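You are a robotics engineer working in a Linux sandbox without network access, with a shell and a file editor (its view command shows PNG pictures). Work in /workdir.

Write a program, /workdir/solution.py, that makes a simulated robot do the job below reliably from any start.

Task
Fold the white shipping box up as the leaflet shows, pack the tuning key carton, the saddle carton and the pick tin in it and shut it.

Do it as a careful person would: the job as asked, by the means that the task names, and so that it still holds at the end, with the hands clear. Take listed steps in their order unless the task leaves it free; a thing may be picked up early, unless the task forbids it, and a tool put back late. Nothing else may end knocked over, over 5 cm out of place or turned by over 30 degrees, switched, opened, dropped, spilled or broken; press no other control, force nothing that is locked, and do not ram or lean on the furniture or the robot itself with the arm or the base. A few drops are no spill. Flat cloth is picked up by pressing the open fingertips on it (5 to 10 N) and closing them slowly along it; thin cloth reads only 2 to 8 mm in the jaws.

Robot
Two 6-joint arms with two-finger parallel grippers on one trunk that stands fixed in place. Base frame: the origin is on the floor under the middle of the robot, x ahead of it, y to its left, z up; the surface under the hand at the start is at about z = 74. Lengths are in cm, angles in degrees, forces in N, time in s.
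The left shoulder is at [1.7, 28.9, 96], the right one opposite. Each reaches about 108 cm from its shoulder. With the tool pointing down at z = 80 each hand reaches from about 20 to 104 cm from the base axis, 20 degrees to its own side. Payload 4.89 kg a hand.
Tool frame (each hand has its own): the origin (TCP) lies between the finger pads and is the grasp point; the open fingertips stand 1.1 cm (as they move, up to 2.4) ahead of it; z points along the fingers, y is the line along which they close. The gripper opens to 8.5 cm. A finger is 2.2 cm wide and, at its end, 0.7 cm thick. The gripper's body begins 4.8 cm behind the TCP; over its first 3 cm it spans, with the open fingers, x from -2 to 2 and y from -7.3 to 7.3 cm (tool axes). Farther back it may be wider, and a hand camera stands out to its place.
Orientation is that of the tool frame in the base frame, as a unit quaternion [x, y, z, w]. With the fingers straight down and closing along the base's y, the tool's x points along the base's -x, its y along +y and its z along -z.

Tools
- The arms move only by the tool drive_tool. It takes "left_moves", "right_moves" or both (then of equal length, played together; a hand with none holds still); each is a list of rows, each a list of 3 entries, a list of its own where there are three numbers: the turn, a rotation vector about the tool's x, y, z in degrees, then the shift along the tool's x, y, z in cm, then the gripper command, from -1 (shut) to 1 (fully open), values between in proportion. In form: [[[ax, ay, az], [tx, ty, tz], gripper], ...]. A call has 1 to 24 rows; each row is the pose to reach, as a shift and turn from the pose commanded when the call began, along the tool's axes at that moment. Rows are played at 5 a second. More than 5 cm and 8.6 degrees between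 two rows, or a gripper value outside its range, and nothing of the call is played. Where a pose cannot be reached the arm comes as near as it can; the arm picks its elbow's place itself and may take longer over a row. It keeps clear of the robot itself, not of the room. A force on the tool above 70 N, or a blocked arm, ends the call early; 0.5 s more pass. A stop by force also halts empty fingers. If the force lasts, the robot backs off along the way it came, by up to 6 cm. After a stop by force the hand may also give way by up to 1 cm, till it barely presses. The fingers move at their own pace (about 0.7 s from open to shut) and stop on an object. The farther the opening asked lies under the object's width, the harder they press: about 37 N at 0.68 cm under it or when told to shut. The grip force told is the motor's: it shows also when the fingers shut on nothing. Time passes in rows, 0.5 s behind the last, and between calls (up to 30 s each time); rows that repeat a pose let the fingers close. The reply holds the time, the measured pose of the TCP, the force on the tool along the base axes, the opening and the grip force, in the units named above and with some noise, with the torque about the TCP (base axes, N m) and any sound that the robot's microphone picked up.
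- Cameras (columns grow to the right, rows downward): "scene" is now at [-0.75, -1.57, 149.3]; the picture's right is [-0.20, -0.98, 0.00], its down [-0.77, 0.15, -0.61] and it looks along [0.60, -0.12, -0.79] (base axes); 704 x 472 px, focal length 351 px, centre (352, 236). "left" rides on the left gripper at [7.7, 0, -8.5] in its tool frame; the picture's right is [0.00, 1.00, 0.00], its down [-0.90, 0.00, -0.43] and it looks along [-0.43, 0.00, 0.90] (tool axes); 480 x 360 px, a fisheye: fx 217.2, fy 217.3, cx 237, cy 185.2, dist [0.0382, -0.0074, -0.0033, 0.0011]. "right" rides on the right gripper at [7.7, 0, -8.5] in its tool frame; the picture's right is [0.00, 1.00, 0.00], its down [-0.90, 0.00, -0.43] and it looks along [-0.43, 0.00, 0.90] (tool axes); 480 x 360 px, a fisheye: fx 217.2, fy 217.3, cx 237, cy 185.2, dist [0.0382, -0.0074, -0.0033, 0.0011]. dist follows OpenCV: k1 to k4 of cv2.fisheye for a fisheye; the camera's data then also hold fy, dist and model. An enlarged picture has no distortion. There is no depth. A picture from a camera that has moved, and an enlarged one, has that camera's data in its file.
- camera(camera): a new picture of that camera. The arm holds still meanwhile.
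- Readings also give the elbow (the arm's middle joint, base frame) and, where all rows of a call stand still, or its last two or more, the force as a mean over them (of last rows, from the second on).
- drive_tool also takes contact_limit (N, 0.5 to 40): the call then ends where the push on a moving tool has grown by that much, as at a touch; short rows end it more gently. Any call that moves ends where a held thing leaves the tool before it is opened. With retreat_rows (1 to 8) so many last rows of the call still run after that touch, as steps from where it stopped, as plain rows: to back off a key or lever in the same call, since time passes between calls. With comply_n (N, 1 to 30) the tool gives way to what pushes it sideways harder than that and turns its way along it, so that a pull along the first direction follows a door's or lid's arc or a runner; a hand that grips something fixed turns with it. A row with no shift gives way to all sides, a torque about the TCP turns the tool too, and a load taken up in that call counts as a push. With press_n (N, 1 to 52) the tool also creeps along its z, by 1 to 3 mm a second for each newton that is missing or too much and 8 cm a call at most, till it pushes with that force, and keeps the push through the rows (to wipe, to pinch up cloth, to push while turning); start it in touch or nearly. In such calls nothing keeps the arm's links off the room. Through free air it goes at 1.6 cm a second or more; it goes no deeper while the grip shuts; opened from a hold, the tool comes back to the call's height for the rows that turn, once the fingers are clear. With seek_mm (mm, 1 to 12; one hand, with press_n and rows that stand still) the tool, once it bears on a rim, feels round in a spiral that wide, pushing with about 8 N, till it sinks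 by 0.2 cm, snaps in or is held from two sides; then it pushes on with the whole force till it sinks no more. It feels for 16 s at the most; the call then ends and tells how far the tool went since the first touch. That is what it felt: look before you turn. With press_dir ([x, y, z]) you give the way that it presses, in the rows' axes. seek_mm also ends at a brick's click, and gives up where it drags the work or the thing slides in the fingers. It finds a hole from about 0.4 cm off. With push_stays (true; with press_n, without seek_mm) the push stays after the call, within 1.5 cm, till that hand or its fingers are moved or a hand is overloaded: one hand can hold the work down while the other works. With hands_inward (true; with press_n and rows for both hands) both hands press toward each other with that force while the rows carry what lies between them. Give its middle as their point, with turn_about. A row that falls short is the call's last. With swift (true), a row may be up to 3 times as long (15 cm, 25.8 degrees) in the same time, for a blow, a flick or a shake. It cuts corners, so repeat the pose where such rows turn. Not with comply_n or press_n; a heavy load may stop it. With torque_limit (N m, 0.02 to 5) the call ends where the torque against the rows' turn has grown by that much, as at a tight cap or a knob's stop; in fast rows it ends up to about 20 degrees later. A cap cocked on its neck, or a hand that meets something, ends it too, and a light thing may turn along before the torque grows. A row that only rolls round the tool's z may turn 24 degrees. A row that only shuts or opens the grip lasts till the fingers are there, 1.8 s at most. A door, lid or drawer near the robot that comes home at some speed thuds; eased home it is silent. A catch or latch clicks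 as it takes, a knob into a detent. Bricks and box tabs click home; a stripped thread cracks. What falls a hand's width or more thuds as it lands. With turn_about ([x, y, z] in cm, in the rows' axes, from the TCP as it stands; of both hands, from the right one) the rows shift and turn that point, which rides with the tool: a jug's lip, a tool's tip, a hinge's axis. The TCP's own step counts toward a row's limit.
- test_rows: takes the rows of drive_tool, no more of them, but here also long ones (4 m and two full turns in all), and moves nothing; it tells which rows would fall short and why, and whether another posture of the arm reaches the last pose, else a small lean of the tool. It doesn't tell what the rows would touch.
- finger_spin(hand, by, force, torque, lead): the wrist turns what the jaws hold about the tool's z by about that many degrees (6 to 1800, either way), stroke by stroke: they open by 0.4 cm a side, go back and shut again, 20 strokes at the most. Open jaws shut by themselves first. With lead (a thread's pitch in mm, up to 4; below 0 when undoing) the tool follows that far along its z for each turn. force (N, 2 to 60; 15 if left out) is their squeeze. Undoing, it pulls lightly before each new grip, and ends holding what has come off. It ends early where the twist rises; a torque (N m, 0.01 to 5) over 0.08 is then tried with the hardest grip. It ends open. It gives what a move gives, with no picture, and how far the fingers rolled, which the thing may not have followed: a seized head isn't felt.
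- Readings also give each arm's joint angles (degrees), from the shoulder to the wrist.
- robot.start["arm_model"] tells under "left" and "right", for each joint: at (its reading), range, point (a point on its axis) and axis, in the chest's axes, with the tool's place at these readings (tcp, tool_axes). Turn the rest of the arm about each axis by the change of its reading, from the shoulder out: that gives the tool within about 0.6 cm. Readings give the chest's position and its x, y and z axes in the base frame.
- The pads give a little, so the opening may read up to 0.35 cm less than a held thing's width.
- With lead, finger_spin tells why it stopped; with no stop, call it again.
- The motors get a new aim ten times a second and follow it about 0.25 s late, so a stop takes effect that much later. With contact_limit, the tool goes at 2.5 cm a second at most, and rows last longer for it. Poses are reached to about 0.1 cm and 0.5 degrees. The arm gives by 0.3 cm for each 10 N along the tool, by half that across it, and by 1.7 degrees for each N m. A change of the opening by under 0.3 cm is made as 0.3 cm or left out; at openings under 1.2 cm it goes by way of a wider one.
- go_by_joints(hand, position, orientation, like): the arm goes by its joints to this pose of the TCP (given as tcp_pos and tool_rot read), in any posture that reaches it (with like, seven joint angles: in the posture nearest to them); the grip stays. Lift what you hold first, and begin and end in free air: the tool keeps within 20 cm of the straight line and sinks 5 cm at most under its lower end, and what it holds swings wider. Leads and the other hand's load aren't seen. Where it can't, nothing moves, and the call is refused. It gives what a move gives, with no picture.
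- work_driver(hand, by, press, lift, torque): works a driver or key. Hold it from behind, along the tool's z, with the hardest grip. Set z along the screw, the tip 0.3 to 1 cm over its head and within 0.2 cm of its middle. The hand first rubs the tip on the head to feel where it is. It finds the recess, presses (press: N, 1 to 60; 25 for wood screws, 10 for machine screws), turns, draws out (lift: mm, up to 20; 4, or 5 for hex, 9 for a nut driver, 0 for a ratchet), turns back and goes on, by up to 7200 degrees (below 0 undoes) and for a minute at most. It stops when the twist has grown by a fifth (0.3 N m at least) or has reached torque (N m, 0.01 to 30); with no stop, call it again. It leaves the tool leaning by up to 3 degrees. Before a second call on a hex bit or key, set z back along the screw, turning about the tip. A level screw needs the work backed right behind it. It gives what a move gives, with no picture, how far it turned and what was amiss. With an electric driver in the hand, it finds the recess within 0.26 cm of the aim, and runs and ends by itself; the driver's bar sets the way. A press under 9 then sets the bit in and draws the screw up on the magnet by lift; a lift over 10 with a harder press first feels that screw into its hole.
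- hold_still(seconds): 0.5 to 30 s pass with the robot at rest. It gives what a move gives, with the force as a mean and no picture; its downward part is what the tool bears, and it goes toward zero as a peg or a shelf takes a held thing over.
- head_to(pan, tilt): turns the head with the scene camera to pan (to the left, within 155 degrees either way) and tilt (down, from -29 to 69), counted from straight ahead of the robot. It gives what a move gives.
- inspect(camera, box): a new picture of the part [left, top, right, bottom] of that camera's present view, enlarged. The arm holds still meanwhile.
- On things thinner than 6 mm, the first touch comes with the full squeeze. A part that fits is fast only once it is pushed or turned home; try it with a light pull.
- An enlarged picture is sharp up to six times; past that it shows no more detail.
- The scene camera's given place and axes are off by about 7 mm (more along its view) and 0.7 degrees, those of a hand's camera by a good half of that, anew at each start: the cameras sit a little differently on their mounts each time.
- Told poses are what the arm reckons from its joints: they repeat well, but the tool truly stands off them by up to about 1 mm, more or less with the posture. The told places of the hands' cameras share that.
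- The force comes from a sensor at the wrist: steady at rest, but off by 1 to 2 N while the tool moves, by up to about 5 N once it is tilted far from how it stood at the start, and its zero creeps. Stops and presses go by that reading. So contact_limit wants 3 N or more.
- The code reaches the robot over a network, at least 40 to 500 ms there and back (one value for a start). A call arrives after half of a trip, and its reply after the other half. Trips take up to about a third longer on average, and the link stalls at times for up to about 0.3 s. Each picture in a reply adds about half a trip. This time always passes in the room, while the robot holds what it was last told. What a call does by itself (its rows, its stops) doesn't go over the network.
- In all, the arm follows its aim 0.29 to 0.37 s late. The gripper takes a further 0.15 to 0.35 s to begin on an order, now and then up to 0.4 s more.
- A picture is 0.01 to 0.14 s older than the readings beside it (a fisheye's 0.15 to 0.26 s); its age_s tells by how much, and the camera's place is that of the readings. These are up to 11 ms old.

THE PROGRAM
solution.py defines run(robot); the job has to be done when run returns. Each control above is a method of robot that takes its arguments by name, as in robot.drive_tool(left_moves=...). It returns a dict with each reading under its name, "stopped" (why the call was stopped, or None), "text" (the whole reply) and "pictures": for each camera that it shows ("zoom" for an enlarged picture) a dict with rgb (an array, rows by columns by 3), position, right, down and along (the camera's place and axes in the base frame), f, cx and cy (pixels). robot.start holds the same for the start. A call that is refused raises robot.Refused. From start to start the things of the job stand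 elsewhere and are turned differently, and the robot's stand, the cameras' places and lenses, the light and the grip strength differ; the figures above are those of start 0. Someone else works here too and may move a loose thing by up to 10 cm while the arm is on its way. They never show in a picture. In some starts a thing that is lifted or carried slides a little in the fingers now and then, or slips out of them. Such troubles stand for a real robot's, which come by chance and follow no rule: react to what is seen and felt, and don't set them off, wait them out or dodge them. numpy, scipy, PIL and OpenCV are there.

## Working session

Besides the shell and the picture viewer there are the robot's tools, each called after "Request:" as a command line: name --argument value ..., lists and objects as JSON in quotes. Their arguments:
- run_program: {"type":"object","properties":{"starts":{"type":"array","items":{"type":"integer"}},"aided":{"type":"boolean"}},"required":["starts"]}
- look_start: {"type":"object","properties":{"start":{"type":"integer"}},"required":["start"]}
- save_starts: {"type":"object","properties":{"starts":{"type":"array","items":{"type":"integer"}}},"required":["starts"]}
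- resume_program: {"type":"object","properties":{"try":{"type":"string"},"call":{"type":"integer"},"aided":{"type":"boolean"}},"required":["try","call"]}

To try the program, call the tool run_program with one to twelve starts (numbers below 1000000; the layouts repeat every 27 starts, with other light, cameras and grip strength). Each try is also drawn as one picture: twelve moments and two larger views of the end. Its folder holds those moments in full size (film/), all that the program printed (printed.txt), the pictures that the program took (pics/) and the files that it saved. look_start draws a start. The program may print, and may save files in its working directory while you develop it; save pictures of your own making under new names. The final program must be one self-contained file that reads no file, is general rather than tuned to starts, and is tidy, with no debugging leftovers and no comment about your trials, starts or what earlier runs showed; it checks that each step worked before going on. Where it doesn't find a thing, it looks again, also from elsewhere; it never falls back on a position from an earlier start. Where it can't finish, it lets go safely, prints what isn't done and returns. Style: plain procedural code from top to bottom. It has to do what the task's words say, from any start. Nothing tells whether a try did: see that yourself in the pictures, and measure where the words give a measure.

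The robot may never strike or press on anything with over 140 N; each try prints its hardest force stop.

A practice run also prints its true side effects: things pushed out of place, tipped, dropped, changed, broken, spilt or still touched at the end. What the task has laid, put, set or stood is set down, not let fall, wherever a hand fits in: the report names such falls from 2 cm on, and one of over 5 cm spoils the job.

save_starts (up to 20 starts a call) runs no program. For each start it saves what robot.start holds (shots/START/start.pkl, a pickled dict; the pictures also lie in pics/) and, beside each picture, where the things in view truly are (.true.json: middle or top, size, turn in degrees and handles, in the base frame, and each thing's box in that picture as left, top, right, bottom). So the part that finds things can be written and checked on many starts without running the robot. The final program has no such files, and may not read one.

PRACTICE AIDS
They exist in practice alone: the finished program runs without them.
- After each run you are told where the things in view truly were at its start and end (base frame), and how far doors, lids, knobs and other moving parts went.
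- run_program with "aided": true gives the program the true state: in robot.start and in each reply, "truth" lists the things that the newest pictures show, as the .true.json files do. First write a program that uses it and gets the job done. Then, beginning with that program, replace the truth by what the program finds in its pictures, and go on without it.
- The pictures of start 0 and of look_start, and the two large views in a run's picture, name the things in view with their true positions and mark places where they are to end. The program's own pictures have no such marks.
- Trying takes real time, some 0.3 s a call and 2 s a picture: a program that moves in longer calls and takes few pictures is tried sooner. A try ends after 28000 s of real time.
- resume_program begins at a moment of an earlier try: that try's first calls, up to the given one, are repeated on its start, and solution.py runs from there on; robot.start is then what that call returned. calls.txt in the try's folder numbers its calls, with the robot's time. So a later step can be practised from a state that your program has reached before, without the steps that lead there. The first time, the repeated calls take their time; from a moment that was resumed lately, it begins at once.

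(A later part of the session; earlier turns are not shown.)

```bash
cd /workdir && ls -la . dev && cat dev/lib.py && cat dev/steps.py && cat dev/e.py
```

```text
.:
total 44
drwxr-xr-x  7 agent agent  4096 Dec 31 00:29 .
drwxr-xr-x 22 root  root   4096 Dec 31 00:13 ..
drwxr-xr-x  2 agent agent  4096 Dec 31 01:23 dev
drwxr-xr-x  2 agent agent  4096 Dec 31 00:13 pics
drwxr-xr-x 15 agent agent  4096 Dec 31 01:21 runs
drwxr-xr-x 29 agent agent  4096 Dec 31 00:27 shots
-rw-r--r--  1 agent agent 10502 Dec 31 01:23 solution.py
drwxr-xr-x  3 agent agent  4096 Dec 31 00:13 start0

dev:
total 48
drwxr-xr-x 2 agent agent 4096 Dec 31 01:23 .
drwxr-xr-x 7 agent agent 4096 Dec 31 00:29 ..
-rw-r--r-- 1 agent agent 5330 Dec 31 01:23 dry.py
-rw-r--r-- 1 agent agent  190 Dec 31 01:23 e.py
-rw-r--r-- 1 agent agent 5361 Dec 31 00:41 lib.py
-rwxr-xr-x 1 agent agent   86 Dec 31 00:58 mk.sh
-rw-r--r-- 1 agent agent 4951 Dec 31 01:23 steps.py
-rw-r--r-- 1 agent agent 1055 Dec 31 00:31 tile.py
-rw-r--r-- 1 agent agent 1009 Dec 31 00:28 util.py
import numpy as np, cv2, json
from scipy.spatial.transform import Rotation as Rot
np.set_printoptions(precision=2,suppress=True,linewidth=200)
S={}
HANDS=('left','right')
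def rot(axis,deg):
    a=np.asarray(axis,float); return Rot.from_rotvec(a/np.linalg.norm(a)*np.radians(deg)).as_matrix()
def frame(z,y):
    z=np.asarray(z,float);z=z/np.linalg.norm(z);y=np.asarray(y,float);y=y-z*(y@z);y/=np.linalg.norm(y)
    return np.column_stack([np.cross(y,z),y,z])
def meas(h):
    r=S['r'];return np.array(r[h+'_tcp_pos'],float),Rot.from_quat(r[h+'_tool_rot']).as_matrix()
def sync(h):
    p,R=meas(h);S[h]=(p,R,S[h][2])
def init(robot,g=None):
    S['robot']=robot;S['r']=robot.start
    for h in HANDS:
        w=robot.start[h+'_width']
        S[h]=meas(h)+(w if w>0.3 and robot.start[h+'_gripper_force']<5 else 0,)
def gcmd(w): return float(np.clip(w/8.5*2-1,-1,1))
def status(tag=''):
    r=S['r'];o=f"{tag} t={r['time_s']:.0f} "
    for h in HANDS:
        p,R=meas(h)
        o+=f"| {h[0]} err{p-S[h][0]} {np.degrees(Rot.from_matrix(R@S[h][1].T).magnitude()):.1f}d F{np.array(r[h+'_contact_force'])} w{r[h+'_width']} "
    snd=[l for l in r['text'].split('\n') if 'sound' in l.lower() or 'click' in l.lower() or 'heard' in l.lower()]
    print(o,r['stopped'] or '',*snd)
def move(left=None,right=None,step=4.0,turn=8.0,**kw):
    paths={h:p for h,p in (('left',left),('right',right)) if p is not None}
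    paths={h:(p if isinstance(p,list) else [p]) for h,p in paths.items()}
    n=max(len(p) for p in paths.values())
    for h in paths: paths[h]=[S[h]]+paths[h]+[paths[h][-1]]*(n-len(paths[h]))
    rows={h:[] for h in paths}
    for i in range(n):
        k=1
        for h,p in paths.items():
            k=max(k,int(np.ceil(np.linalg.norm(p[i+1][0]-p[i][0])/step-1e-6)),int(np.ceil(np.degrees(Rot.from_matrix(p[i][1].T@p[i+1][1]).magnitude())/turn-1e-6)))
        for h,p in paths.items():
            rv=Rot.from_matrix(p[i][1].T@p[i+1][1]).as_rotvec()
            for j in range(1,k+1):
                t=j/k
                rows[h].append((p[i][0]+(p[i+1][0]-p[i][0])*t,p[i][1]@Rot.from_rotvec(rv*t).as_matrix(),p[i][2]+(p[i+1][2]-p[i][2])*t))
    N=len(next(iter(rows.values())))
    i=0
    while i<N:
        m=min(24,N-i)
        for h in rows:
            for j in range(m):
                if np.degrees(Rot.from_matrix(S[h][1].T@rows[h][i+j][1]).magnitude())>160: m=j;break
        a={}
        for h in rows:
            p0,R0,_=S[h]
            a[h+'_moves']=[[np.degrees(Rot.from_matrix(R0.T@R).as_rotvec()).tolist(),(R0.T@(p-p0)).tolist(),gcmd(w)] for p,R,w in rows[h][i:i+m]]
        r=S['r']=S['robot'].drive_tool(**a,**kw)
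        for h in rows: S[h]=rows[h][i+m-1]
        if r['stopped'] or 'press_n' in kw or 'comply_n' in kw:
            for h in rows: sync(h)
            if r['stopped']: return r['stopped']
        i+=m
    return None
def look(cam='scene',box=None):
    r=S['robot'].inspect(camera=cam,box=box) if box is not None else S['robot'].camera(camera=cam)
    S['truth']=r.get('truth',[])
    return next(iter(r['pictures'].values()))
def setbox(truth):
    for t in truth:
        if t['name']=='white shipping box':
            S['O']=np.array([t['centre'][0],t['centre'][1],74.0]);S['B']=rot([0,0,1],t['yaw']);S['yaw']=t['yaw']
def angles():
    o=''
    for t in S['truth']:
        if t['name']=='white shipping box': o=f"box {t['centre']} yaw {t['yaw']} tilt {t['tilt']} "+o
        elif t['name'].startswith('white ship') and abs(t.get('now',0))>1: o+=f"{t['name'][19:]}={t['now']:.0f} "
    print('   ',o)
def W(u,v,z): return S['O']+S['B']@np.array([u,v,z],float)
def D(u,v,z): return S['B']@np.array([u,v,z],float)
def project(p,X):
    d=np.asarray(X,float)-p['position']
    x,y,z=d@p['right'],d@p['down'],d@p['along']
    if p.get('model')=='fisheye':
        r=np.hypot(x,y)+1e-9; th=np.arctan2(r,z); k=p['dist']
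        t=th*(1+k[0]*th**2+k[1]*th**4+k[2]*th**6+k[3]*th**8)
        return np.stack([p['cx']+p['f']*t*x/r,p['cy']+p['fy']*t*y/r],-1)
    return np.stack([p['cx']+p['f']*x/z,p['cy']+p.get('fy',p['f'])*y/z],-1)
def snap(X=None,half=60,tag=''):
    if 'scene' not in S:
        S['scene']=S['robot'].start['pictures'].get('scene') or look('scene')
    c=project(S['scene'],W(0,0,3) if X is None else X)
    p=look('scene',[int(max(0,c[0]-1.5*half)),int(max(0,c[1]-half)),int(min(704,c[0]+1.5*half)),int(min(472,c[1]+half))])
    if tag: print(tag)
    angles()
    return p
def tiplen(w): return np.sqrt(5.75**2-(w/2-0.57)**2)-3.3
def tip(P,R,w=0,off=(0,0,0)):
    return (np.asarray(P,float)-R@(np.array([0,0,tiplen(w)])+np.asarray(off,float)),R,w)
def shift(h,d,w=None):
    p,R,g=S[h];return (p+np.asarray(d,float),R,g if w is None else w)
def still(t=0.5):
    S['r']=S['robot'].hold_still(seconds=t)
def force(h): return np.array(S['r'][h+'_contact_force'],float)
def bstat(tag=''):
    r=S['r'];o=f"{tag} "
    for h in HANDS:
        p,R=meas(h);t=S['B'].T@(p+R[:,2]*tiplen(r[h+'_width'])-S['O'])
        e=np.linalg.norm(p-S[h][0]);a=np.degrees(Rot.from_matrix(R@S[h][1].T).magnitude())
        o+=f"| {h[0]} tip{t} F{np.round(S['B'].T@force(h),1)} w{r[h+'_width']:.1f} "+(f'ERR {e:.1f} {a:.0f}d ' if e>.4 or a>1.5 else '')
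    extra=[l for l in r['text'].split('\n') if not l.startswith(('left','right','time_s','chest','head','stopped'))]
    print(o,(r['stopped'] or '')[:90],*extra)
UP=np.array([0,0,1.])
TIP=np.array([[sx*x,sy*y,z] for x,y,z in ((.8,.3,0),(1.1,.3,-.3),(.65,.72,-.6)) for sx in(-1,1) for sy in(-1,1)])
def sin(a): return np.sin(np.radians(a))
def cos(a): return np.cos(np.radians(a))
def V(*a): return np.array(a,float)
def lean(toward,deg,cam):
    """box-frame tool orientation: top leaning toward a direction, camera on the side cam"""
    z=-(np.asarray(toward,float)*sin(deg)+UP*cos(deg));x=np.asarray(cam,float);x=x-z*(x@z);x/=np.linalg.norm(x)
    return np.column_stack([x,np.cross(z,x),z])
def P(p,R,w=0,side=0):
    """box-frame tip point (side=+-1: that finger's pad face) -> world pose"""
    return tip(W(*p),S['B']@R,w,(0,side*w/2,0))
def here(h,side=0):
    p,R=meas(h);w=S[h][2];return S['B'].T@(p+R@V(0,side*w/2,tiplen(w))-S['O'])
def bforce(h): return S['B'].T@force(h)
def go(h,path,**kw): return move(**{h:path},**kw)
def press(h,n,d=(0,0,-1),rows=4,stay=True):
    kw=dict(push_stays=True) if stay else {}
    go(h,[S[h]]*rows,press_n=n,press_dir=(S[h][1].T@S['B']@V(*d)).tolist(),**kw)
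def reach(R,n): return np.max(TIP@R.T@n)
def hold(h,u,v,R,w=3,n=25,up=9):
    z=.3+reach(R,-UP)
    go(h,P((u,v,z+up),R,w));go(h,P((u,v,z+.25),R,w),step=2)
    press(h,n)
def release(h,up=9):
    sync(h);go(h,shift(h,[0,0,up]),step=2)
def edge_lift(h,H,e,L,cam,upto=42):
    R=lean(e,5,cam);w=5;side=np.sign(R[:,1]@e);H=V(*H)
    def at(r,z): return P(H*[1,1,0]+e*r+UP*z,R,w,side)
    go(h,at(L+.7,8));go(h,at(L+.7,.45),step=2)
    go(h,at(L+.7,-.5),step=.12,contact_limit=3);z=here(h,side)[2]-.02
    go(h,at(L+.1,z))
    press(h,9,-e,8,False);r0=(here(h,side)-H)@e
    print('edge',z,r0,bforce(h))
    go(h,[at((r0-.15-.004*a)*cos(a),z+(r0-.15-.004*a)*sin(a)) for a in np.arange(0,upto+1,2.)]);print('lifted',bforce(h))
    a=upto;go(h,[at(r0*cos(a-10)+.1,z+r0*sin(a-10)),at(r0*cos(a-20)+.3,z+r0*sin(a-20)),at(r0+1,z+r0*sin(a-20))],step=.5)
def tip_path(H,e,n,L,R,angs,s=1.6):
    out=[];H=V(*H);z=R[:,2];el=np.degrees(np.arctan2(-z@n,-z@e));m=-e*sin(el)+n*cos(el)
    for a in angs:
        d=e*cos(a)+n*sin(a);t=-e*sin(a)+n*cos(a)
        p=H+d*L-t*.15+z*s-m*reach(R,m) if a<el else H+d*(L-s)-t*(.15+reach(R,t))
        p[2]=max(p[2],reach(R,-UP)+.08)
        out.append(p)
    return out
def fold_side(h,sg,upto=143):
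    e=V(sg,0,0);H=(sg*8.15,0,.15);cam=V(0,1,0)
    edge_lift(h,H,e,5.3,cam)
    R=lean(e,18,cam);p0=tip_path(H,e,UP,5.3,R,[15])[0]
    go(h,[shift(h,S['B']@e*1+UP*2),P(p0+e*1.5+UP*4,R,2),P(p0+e*1.5+UP,R)],step=2)
    refresh()
    def at(a):
        R=lean(e,np.interp(a,[60,130],[18,30]),cam);return P(tip_path(H,e,UP,5.3,R,[a],1.4)[0],R)
    go(h,[P(p0+e*.8,R)]+[at(a) for a in np.linspace(15,upto,20)]+[at(upto)]*3);print('over',bforce(h));still(4);snap(half=50)
    go(h,[at(a) for a in np.linspace(upto,70,8)]+[(at(70)[0]+UP*6,)+at(70)[1:]],step=2);refresh()
def fold_ear(h,su,sv,upto=147):
    e=V(0,sv,0);n=V(-su,0,0);H=V(su*8.15,sv*7.3,2.6);R=lean(e,6,e);side=np.sign(R[:,1]@n)
    def at(a,dz=0,w=None):
        # the inner finger's section is 0.72 (u) x 2.2 (v); its pad faces the wall
        d=e*cos(a)+n*sin(a);t=-e*sin(a)+n*cos(a)
        c=[n*x+e*y for x in(0,.72) for y in(-1.1,1.1)];k=max(c,key=lambda q:q@t+1e-3*q@d)
        p=H+d*(4.0+(k@d if a<100 else 0)*.5)-t*.15-(k@t)*t-(k@d)*d*(a>=100)
        p=H+d*4.2-t*(.15+k@t)-d*((n*.36)@d)
        gap=(p-H)@n+.15
        return P(p+UP*dz,R,w or np.interp(a,[60,110],[6.2,max(gap,2.5)]),side)
    go(h,at(-22,7));go(h,[at(-22)],step=2)
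    go(h,[at(a) for a in np.linspace(-10,upto,21)]+[at(upto)]*3);print('over',bforce(h),S['r'][h+'_width']);still(3);snap(half=50)
    go(h,[at(a) for a in np.linspace(upto,65,8)]+[at(65,7)],step=2);snap(half=50)
def refresh():
    snap(half=70);setbox(S['truth'])
def drag(h,poses):
    R=lean(V(0,1,0),0,V(1,0,0))
    go(h,P((0,5,8),R,8.5));go(h,P((0,5,.55),R,8.5),step=2);press(h,12,stay=False)
    p=S['B'].T@(S[h][0]-S['O']);path=[]
    for x,y,a in poses:
        B=rot(UP,a);path.append((V(x,y,74)+B@p,B@R,8.5))
    go(h,path,step=1.5,turn=4,press_n=12);release(h)
def upright(sv=1): return lean(V(0,sv,0),0,V(0,sv,0))
def park(h):
    sv=1 if h=='right' else -1
    go(h,[shift(h,[0,0,max(0,88-S[h][0][2])]),P((0,sv*24,20),lean(V(0,sv,0),0,V(1,0,0)),S[h][2])])
def sides():
    go('right',P((12,12,14),upright(),5))
    hold('left',-2,0,lean(V(0,-1,0),37,V(0,1,0)),0,35)
    fold_side('right',1)
    go('right',[P((14,16,14),upright(),5),P((-12,16,14),upright(),5)]);release('left',1)
    go('left',P((2,0,2),lean(V(0,-1,0),37,V(0,1,0)),0));hold('left',2,0,lean(V(0,-1,0),37,V(0,1,0)),0,35,1)
    fold_side('right',-1)
def back_ears():
    release('left',1);hold('left',0,-4,lean(V(0,-1,0),37,V(0,1,0)),1.5,25,1)
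    fold_ear('right',-1,1);fold_ear('right',1,1)
    park('right');release('left');park('left')
def front_ears():
    go('left',P((0,-20,14),upright(-1),5))
    hold('right',0,2.5,lean(V(0,1,0),20,V(0,1,0)),1.5,25)
    fold_ear('left',-1,-1);fold_ear('left',1,-1)
DRY=False
def run(robot):
    init(robot);setbox(robot.start['truth'])
    if not DRY: drag('right',[(58.8,-18,168),(49,-20,165)])
    refresh()
    sides();back_ears();front_ears();bstat()
```

```bash
cd /workdir && cat dev/dry.py && cat dev/util.py && cat dev/tile.py && ls tries 2>/dev/null | tail -20; ls
```

```text
import sys,pickle,numpy as np
from scipy.spatial.transform import Rotation as Rot
ST=pickle.load(open('/workdir/shots/0/start.pkl','rb'))
J=[0,1,3,4,5,6]
def rv(a,t):
    K=np.array([[0,-a[2],a[1]],[a[2],0,-a[0]],[-a[1],a[0],0]]);return np.eye(3)+np.sin(t)*K+(1-np.cos(t))*K@K
class Arm:
    def __init__(s,h):
        m=ST['arm_model'][h];s.q0=np.radians(np.array(m['at'])[J]);s.q=s.q0.copy();s.rng=np.radians(np.array(m['range'])[J])
        s.pt=np.array(m['point'])[J]+[0,0,96];s.ax=np.array(m['axis'])[J];s.ax/=np.linalg.norm(s.ax,axis=1)[:,None]
        s.tcp=np.array(m['tcp'])+[0,0,96];s.R0=Rot.from_matrix(np.array(m['tool_axes']).T).as_matrix();s.w=8.5
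    def fk(s,q):
        R=np.eye(3);t=np.zeros(3);P=[];A=[]
        for i in range(6):
            P.append(R@s.pt[i]+t);A.append(R@s.ax[i]);r=rv(s.ax[i],q[i]-s.q0[i]);t=t+R@(s.pt[i]-r@s.pt[i]);R=R@r
        return R@s.tcp+t,R@s.R0,np.array(P),np.array(A)
    def ik(s,p,Rt,q=None):
        q=(s.q if q is None else q).copy()
        for it in range(60):
            x,R,P,A=s.fk(q);e=np.r_[p-x,20*Rot.from_matrix(Rt@R.T).as_rotvec()]
            if e@e<1e-4: break
            Jm=np.vstack([np.cross(A,x-P).T,20*A.T]);d=np.linalg.solve(Jm.T@Jm+.5*np.eye(6),Jm.T@e);q=np.clip(q+d*min(1,.3/np.abs(d).max()),s.rng[:,0],s.rng[:,1])
        return q,np.sqrt(e@e)
    def balls(s):
        x,R,P,A=s.fk(s.q);o=[];names=[]
        def seg(n,a,b,r,k):
            for t in np.linspace(0,1,k): o.append(np.r_[a+(b-a)*t,r]);names.append(n)
        d=(P[3]-P[2]);seg('fore',P[2],P[3],4.3,12);u=(P[4]-P[3])/12.7;seg('w1',P[3]-u*2,P[4],4.2,6)
        w=x-R[:,2]*24.2;v=(w-P[4])/10;seg('w2',P[4]-v*2,w,4.2,5);seg('w3',w-R[:,2]*2,x-R[:,2]*11,4.2,7)
        hw=s.w/2;tl=np.sqrt(5.75**2-(hw-.57)**2)-3.3
        T=lambda a,b,c:x+R@np.array([a,b,c])
        for g in(-1,1):
            for xx in(-.6,.6): seg('pad',T(xx,g*(hw+.3),tl-.45),T(xx,g*(hw+.3),tl-4),.5,6)
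            seg('fol',T(0,g*(hw+.8),tl-4.6),T(0,g*(hw+2.2),tl-5.3),1.1,2)
            k=(5.69+.55*hw/4.25,-6.5-2.5*hw/4.25);seg('knu',T(0,g*(hw+2.2),tl-5.3),T(0,g*(k[0]-.3),k[1]),1.,5)
            for xx in(-1.1,1.1): seg('link',T(xx,g*(hw+.7),tl-4.5),T(xx,g*1.3,-7.7),.9,5)
        seg('cam',T(7.9,0,-9.6),T(8.3,0,-10.6),2.0,2);seg('stalk',T(3,0,-11.5),T(7,0,-11),.8,4)
        return np.array(o),names
class Refused(Exception): pass
class Dry:
    Refused=Refused
    def __init__(s,box,quiet=False):
        s.a={h:Arm(h) for h in('left','right')};s.t=0;s.box=box;s.n=0;s.start=s.rep();s.start['pictures']=ST['pictures'];s.worst={};s.log=[]
    def rep(s,stopped=None):
        r=dict(stopped=stopped,text='',time_s=s.t,truth=[dict(name='white shipping box',centre=[s.box[0],s.box[1],74.1],yaw=s.box[2],tilt=0)])
        for h,a in s.a.items():
            x,R,_,_=a.fk(a.q);r[h+'_tcp_pos']=x;r[h+'_tool_rot']=Rot.from_matrix(R).as_quat();r[h+'_contact_force']=[0,0,0];r[h+'_width']=a.w;r[h+'_gripper_force']=0
            r[h+'_joint angles']=np.insert(np.degrees(a.q),2,0);r[h+'_wrist_torque']=[0,0,0]
        return r
    def where(s):
        import traceback
        return '>'.join(f'{f.name}:{f.lineno}' for f in traceback.extract_stack() if 'solution' in f.filename and f.name not in('move','go','run'))
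    def note(s,kind,val,txt):
        k=(kind,s.where())
        if k not in s.worst or val<s.worst[k][0]: s.worst[k]=(val,txt)
    def drive_tool(s,left_moves=None,right_moves=None,**kw):
        M={h:m for h,m in(('left',left_moves),('right',right_moves)) if m};T0={h:s.a[h].fk(s.a[h].q)[:2] for h in M};s.t+=.8;s.n+=1
        for i in range(len(next(iter(M.values())))):
            s.t+=.2
            for h in M:
                r,t,g=M[h][i];a=s.a[h];p=T0[h][0]+T0[h][1]@t;R=T0[h][1]@Rot.from_rotvec(np.radians(r)).as_matrix()
                a.q,e=a.ik(p,R);a.w=(g+1)*4.25;q=np.degrees(a.q)
                if e>.1: s.note('IK '+h,-e,f'{np.round(q)} at {np.round(p)}')
                m=np.degrees(np.minimum(a.q-a.rng[:,0],a.rng[:,1]-a.q));m[4]=min(m[4],abs(q[4])-5,175-abs(q[4]))
                if m.min()<8: s.note('lim '+h,m.min(),f'{np.round(q)}')
            (A,na),(B,nb)=s.a['left'].balls(),s.a['right'].balls()
            d=np.linalg.norm(A[:,None,:3]-B[None,:,:3],axis=2)-A[:,None,3]-B[None,:,3];k=np.unravel_index(d.argmin(),d.shape)
            if d[k]<2: s.note('arms',d[k],f'L {na[k[0]]} R {nb[k[1]]}')
            for h,X,n in(('left',A,na),('right',B,nb)):
                z=X[:,2]-X[:,3]-74;z[np.array(n)=='pad']=9;k=z.argmin()
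                if z[k]<1: s.note('table '+h,z[k],n[k])
                if 'contact_limit' in kw and h in M and (X[:,2]-X[:,3]).min()<73.98: return s.rep('touch')
        return s.rep()
    def hold_still(s,seconds): s.t+=seconds;return s.rep()
    def camera(s,camera,box=None):
        r=s.rep();r['pictures']={camera:ST['pictures'][camera]};return r
    inspect=camera
    def head_to(s,**k): return s.rep()
if __name__=='__main__':
    import io,contextlib
    sys.path.insert(0,'/workdir');import solution
    v=[float(x) for x in sys.argv[1:]]
    for box in zip(v[0::3],v[1::3],v[2::3]):
        d=Dry(box);solution.S.clear();solution.DRY=True
        with contextlib.redirect_stdout(io.StringIO()): solution.run(d)
        print(box,f't={d.t:.0f} calls={d.n}')
        for k,(a,b) in d.worst.items(): print(f'   {k[0]} {a:.1f} {b} @{k[1]}')
import json,numpy as np,cv2
def loadpic(path):
    p=json.load(open(path.replace('.png','.json')))
    p={k:(np.array(v) if isinstance(v,list) else v) for k,v in p.items()}
    p['rgb']=cv2.imread(path)[...,::-1].copy()
    return p
def project(p,X):
    d=np.asarray(X,float)-p['position']
    x,y,z=d@p['right'],d@p['down'],d@p['along']
    if p.get('model')=='fisheye':
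        r=np.hypot(x,y)+1e-9; th=np.arctan2(r,z); k=p['dist']
        t=th*(1+k[0]*th**2+k[1]*th**4+k[2]*th**6+k[3]*th**8)
        return np.stack([p['cx']+p['f']*t*x/r,p['cy']+p['fy']*t*y/r],-1)
    return np.stack([p['cx']+p['f']*x/z,p['cy']+p.get('fy',p['f'])*y/z],-1)
def rectify(p,c,yaw,ur,vr,z,s=20):
    a=np.radians(yaw);U=np.array([np.cos(a),np.sin(a),0]);V=np.array([-np.sin(a),np.cos(a),0])
    us=np.arange(ur[0],ur[1],1/s);vs=np.arange(vr[1],vr[0],-1/s)
    X=np.array([c[0],c[1],z])+us[None,:,None]*U+vs[:,None,None]*V
    m=project(p,X).astype(np.float32)
    return cv2.remap(p['rgb'],m[...,0],m[...,1],cv2.INTER_CUBIC)
import sys,glob,cv2,numpy as np,os
# tile.py run first last [cols] [scale]
run=sorted(glob.glob('/workdir/runs/*'))[-1] if sys.argv[1]=='last' else glob.glob('/workdir/runs/'+sys.argv[1]+'*')[0]
fs=[f for f in sorted(glob.glob(run+'/pics/*.png')) if not os.path.basename(f).startswith('000_')]
a=int(sys.argv[2]) if len(sys.argv)>2 else 0; b=int(sys.argv[3]) if len(sys.argv)>3 else 999
cols=int(sys.argv[4]) if len(sys.argv)>4 else 2; sc=float(sys.argv[5]) if len(sys.argv)>5 else 1
fs=fs[a:b]; ims=[]
for f in fs:
    im=cv2.imread(f); c=np.zeros((472,704,3),np.uint8); s=min(704/im.shape[1],472/im.shape[0]); im=cv2.resize(im,None,fx=s,fy=s); c[:im.shape[0],:im.shape[1]]=im[:472,:704]
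    c=np.clip(255*(c/255.)**0.75,0,255).astype(np.uint8)
    cv2.putText(c,os.path.basename(f),(5,22),0,.8,(0,255,255),2); ims.append(cv2.resize(c,None,fx=sc,fy=sc,interpolation=cv2.INTER_AREA))
while len(ims)%cols: ims.append(np.zeros_like(ims[0]))
cv2.imwrite('/tmp/a.png',np.vstack([np.hstack(ims[i:i+cols]) for i in range(0,len(ims),cols)])); print(run,len(fs))
dev
pics
runs
shots
solution.py
start0
```

Request:
run_program --starts '[1]' --aided true

```text
start 1: the program ran to its end; ended at 189 s after 84 calls; force stops 0; side effects: po box is still touched; picture: runs/016_start1/film.png
truly, at the start (base frame, cm): white shipping box middle [58.8, -9.7, 74.1], turned 172.0 degrees; tuning key carton middle [43.0, 4.2, 75.2], turned 114.0 degrees; white shipping box inside top [58.8, -9.9, 74.3], turned 172.0 degrees; saddle carton middle [67.4, 16.8, 75.0], turned 165.0 degrees; pick tin middle [78.7, 15.8, 74.9], turned -1.0 degrees; folded yellow t-shirt middle [55.2, 35.5, 77.1], turned -89.0 degrees; folded yellow t-shirt middle [55.5, 35.9, 75.0], turned -91.0 degrees; white shipping box inner wall middle [61.0, 6.4, 74.1], turned to -0.0 degrees (shut 90.0, open 0.0); white shipping box wall top middle [60.6, 3.5, 74.1], turned to -0.0 degrees (shut 90.0, open 0.0); white shipping box back wall middle [57.5, -19.9, 74.1], turned to -0.0 degrees (shut 90.0, open 0.0); white shipping box right back ear middle [46.8, -18.4, 74.1], turned to 0.0 degrees (shut 90.0, open 0.0); white shipping box front wall middle [60.2, 0.5, 74.1], turned to -0.0 degrees (shut 90.0, open 0.0); white shipping box right front ear middle [49.5, 1.9, 74.1], turned to -0.0 degrees (shut 90.0, open 0.0); white shipping box lid middle [56.2, -29.6, 74.1],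 turned to 0.0 degrees (shut 90.0, open 0.0); white shipping box right lid wing middle [46.5, -28.7, 74.1], turned to 0.0 degrees (shut 90.0, open 0.0); white shipping box right side middle [48.1, -8.3, 74.1], turned to -0.0 degrees (shut 90.0, open 0.0)
truly, at the end (base frame, cm): white shipping box middle [48.4, -14.5, 74.1], turned 169.0 degrees; tuning key carton middle [40.6, 5.0, 75.2], turned 92.0 degrees; white shipping box inside top [48.4, -14.6, 74.3], turned 169.0 degrees; saddle carton middle [67.4, 16.8, 75.0], turned 165.0 degrees; pick tin middle [78.7, 15.8, 74.9], turned -1.0 degrees; white shipping box back wall middle [46.4, -24.6, 74.2], turned to 0.1 degrees (shut 90.0, open 0.0); white shipping box right front ear middle [42.0, -2.7, 76.8], turned to 0.8 degrees (shut 90.0, open 0.0); white shipping box right back ear middle [37.9, -22.8, 76.8], turned to -1.3 degrees (shut 90.0, open 0.0); white shipping box right side middle [40.0, -12.8, 76.8], turned to 80.7 degrees (shut 90.0, open 0.0); white shipping box left back ear middle [57.0, -26.6, 74.2], turned to 0.2 degrees (shut 90.0, open 0.0); white shipping box left side middle [59.0, -16.6, 74.2], turned to 0.1 degrees (shut 90.0, open 0.0); white shipping box lid middle [44.5, -34.2, 74.2], turned to -0.1 degrees (shut 90.0, open 0.0); white shipping box front wall middle [50.4, -4.3, 74.2], turned to 0.1 degrees (shut 90.0, open 0.0); white shipping box wall top middle [51.0, -1.4, 74.2], turned to 0.4 degrees (shut 90.0, open 0.0); white shipping box inner wall middle [51.6, 1.5, 74.2], turned to 0.3 degrees (shut 90.0, open 0.0); white shipping box left lid wing middle [54.0, -36.4, 74.2], turned to 0.0 degrees (shut 90.0, open 0.0)
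truly, parts that move: white shipping box inner wall turns from 90 (shut) to 0 (open) degrees: -0 at the start, -0 to 0.3 on the way, 0.3 at the end; white shipping box wall top turns from 90 (shut) to 0 (open) degrees: -0 at the start, -0 to 0.4 on the way, 0.4 at the end; white shipping box back wall turns from 90 (shut) to 0 (open) degrees: -0 at the start, -0 to 0.1 on the way, 0.1 at the end; white shipping box right back ear turns from 90 (shut) to 0 (open) degrees: 0 at the start, -7.4 to 1.7 on the way, -1.3 at the end; white shipping box front wall turns from 90 (shut) to 0 (open) degrees: -0 at the start, -0 to 0.1 on the way, 0.1 at the end; white shipping box right front ear turns from 90 (shut) to 0 (open) degrees: -0 at the start, -7.4 to 0.8 on the way, 0.8 at the end; white shipping box lid turns from 90 (shut) to 0 (open) degrees: 0 at the start, -0.1 to 0 on the way, -0.1 at the end; white shipping box right lid wing turns from 90 (shut) to 0 (open) degrees: 0 at the start, 0 to 0 on the way, 0 at the end
    box [50.4, -17.8, 74.2] yaw 170.0 tilt 0 
edge 0.055951675073284274 5.041141536607604 [8.71 0.72 1.2 ]
lifted [11.47  2.33  4.  ]
    box [50.7, -17.9, 74.1] yaw 170.0 tilt 0 right side=15 
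over [6.08 0.06 3.4 ]
    box [51.1, -18.0, 74.1] yaw 170.0 tilt 0 right side=138 right front ear=-7 right back ear=-7 
    box [51.1, -18.0, 74.1] yaw 170.0 tilt 0 right side=80 
edge 0.05127168450118405 4.304460373009261 [-1.46 -0.36  2.3 ]
lifted [-0.34 -0.36  0.  ]
    box [47.9, -17.7, 74.1] yaw 170.0 tilt 0 right side=80 
over [-0.42 -1.09  0.9 ]
    box [47.9, -17.7, 74.1] yaw 170.0 tilt 0 right side=80 
    box [47.9, -17.7, 74.1] yaw 170.0 tilt 0 right side=80 
over [0.46 0.28 0.3 ] 2.95
    box [48.0, -14.5, 74.1] yaw 169.0 tilt 0 right side=80 
    box [48.1, -14.5, 74.1] yaw 169.0 tilt 0 right side=80 
over [1.54 0.47 0.1 ] 2.95
    box [48.1, -14.5, 74.1] yaw 169.0 tilt 0 right back ear=2 right side=99 
    box [48.1, -14.5, 74.1] yaw 169.0 tilt 0 right side=80 right back ear=1 
over [ 0.22 -0.67 -0.8 ] 3.0
    box [48.2, -14.5, 74.1] yaw 169.0 tilt 0 right back ear=1 right side=80 
    box [48.2, -14.5, 74.1] yaw 170.0 tilt 0 right back ear=1 right side=80 
over [ 3.16 -2.39  2.5 ] 3.24
    box [48.3, -14.5, 74.1] yaw 169.0 tilt 0 right side=136 right back ear=-3 right front ear=-3 
    box [48.4, -14.5, 74.1] yaw 169.0 tilt 0 right back ear=-1 right side=81 
 | l tip[  8.32 -10.28   8.67] F[-0.3  0.1 -1. ] w5.9 ERR 0.9 1d | r tip[-0.14  2.42  0.48] F[ 0.8 -1.1 22.7] w1.8
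```

```bash
cd /workdir && python3 dev/tile.py last 0 12 3 0.7 && cat runs/016_start1/calls.txt | cut -c1-200 | sed -n 1,45p
```

```text
/workdir/runs/016_start1 12
1 2.1 s drive_tool
2 3.8 s drive_tool
3 5.4 s drive_tool
4 8.8 s drive_tool
5 10.0 s drive_tool
6 10.2 s inspect
7 13.5 s drive_tool
8 16.6 s drive_tool
9 18.5 s drive_tool
10 20.1 s drive_tool
11 22.6 s drive_tool
12 24.2 s drive_tool
13 26.1 s drive_tool
14 27.1 s drive_tool
15 29.5 s drive_tool
16 34.8 s drive_tool
17 37.0 s drive_tool
18 39.0 s drive_tool
19 39.1 s inspect
20 44.9 s drive_tool
21 49.6 s hold_still
22 49.7 s inspect
23 52.9 s drive_tool
24 53.0 s inspect
25 56.5 s drive_tool
26 57.5 s drive_tool
27 58.5 s drive_tool
28 59.5 s drive_tool
29 60.5 s drive_tool
30 62.2 s drive_tool
31 64.0 s drive_tool
32 65.6 s drive_tool
33 68.0 s drive_tool
34 69.2 s drive_tool
35 71.6 s drive_tool
36 76.8 s drive_tool
37 79.0 s drive_tool
38 81.1 s drive_tool
39 81.2 s inspect
40 86.9 s drive_tool
41 87.9 s drive_tool
42 92.5 s hold_still
43 92.7 s inspect
44 95.8 s drive_tool
45 96.0 s inspect
```

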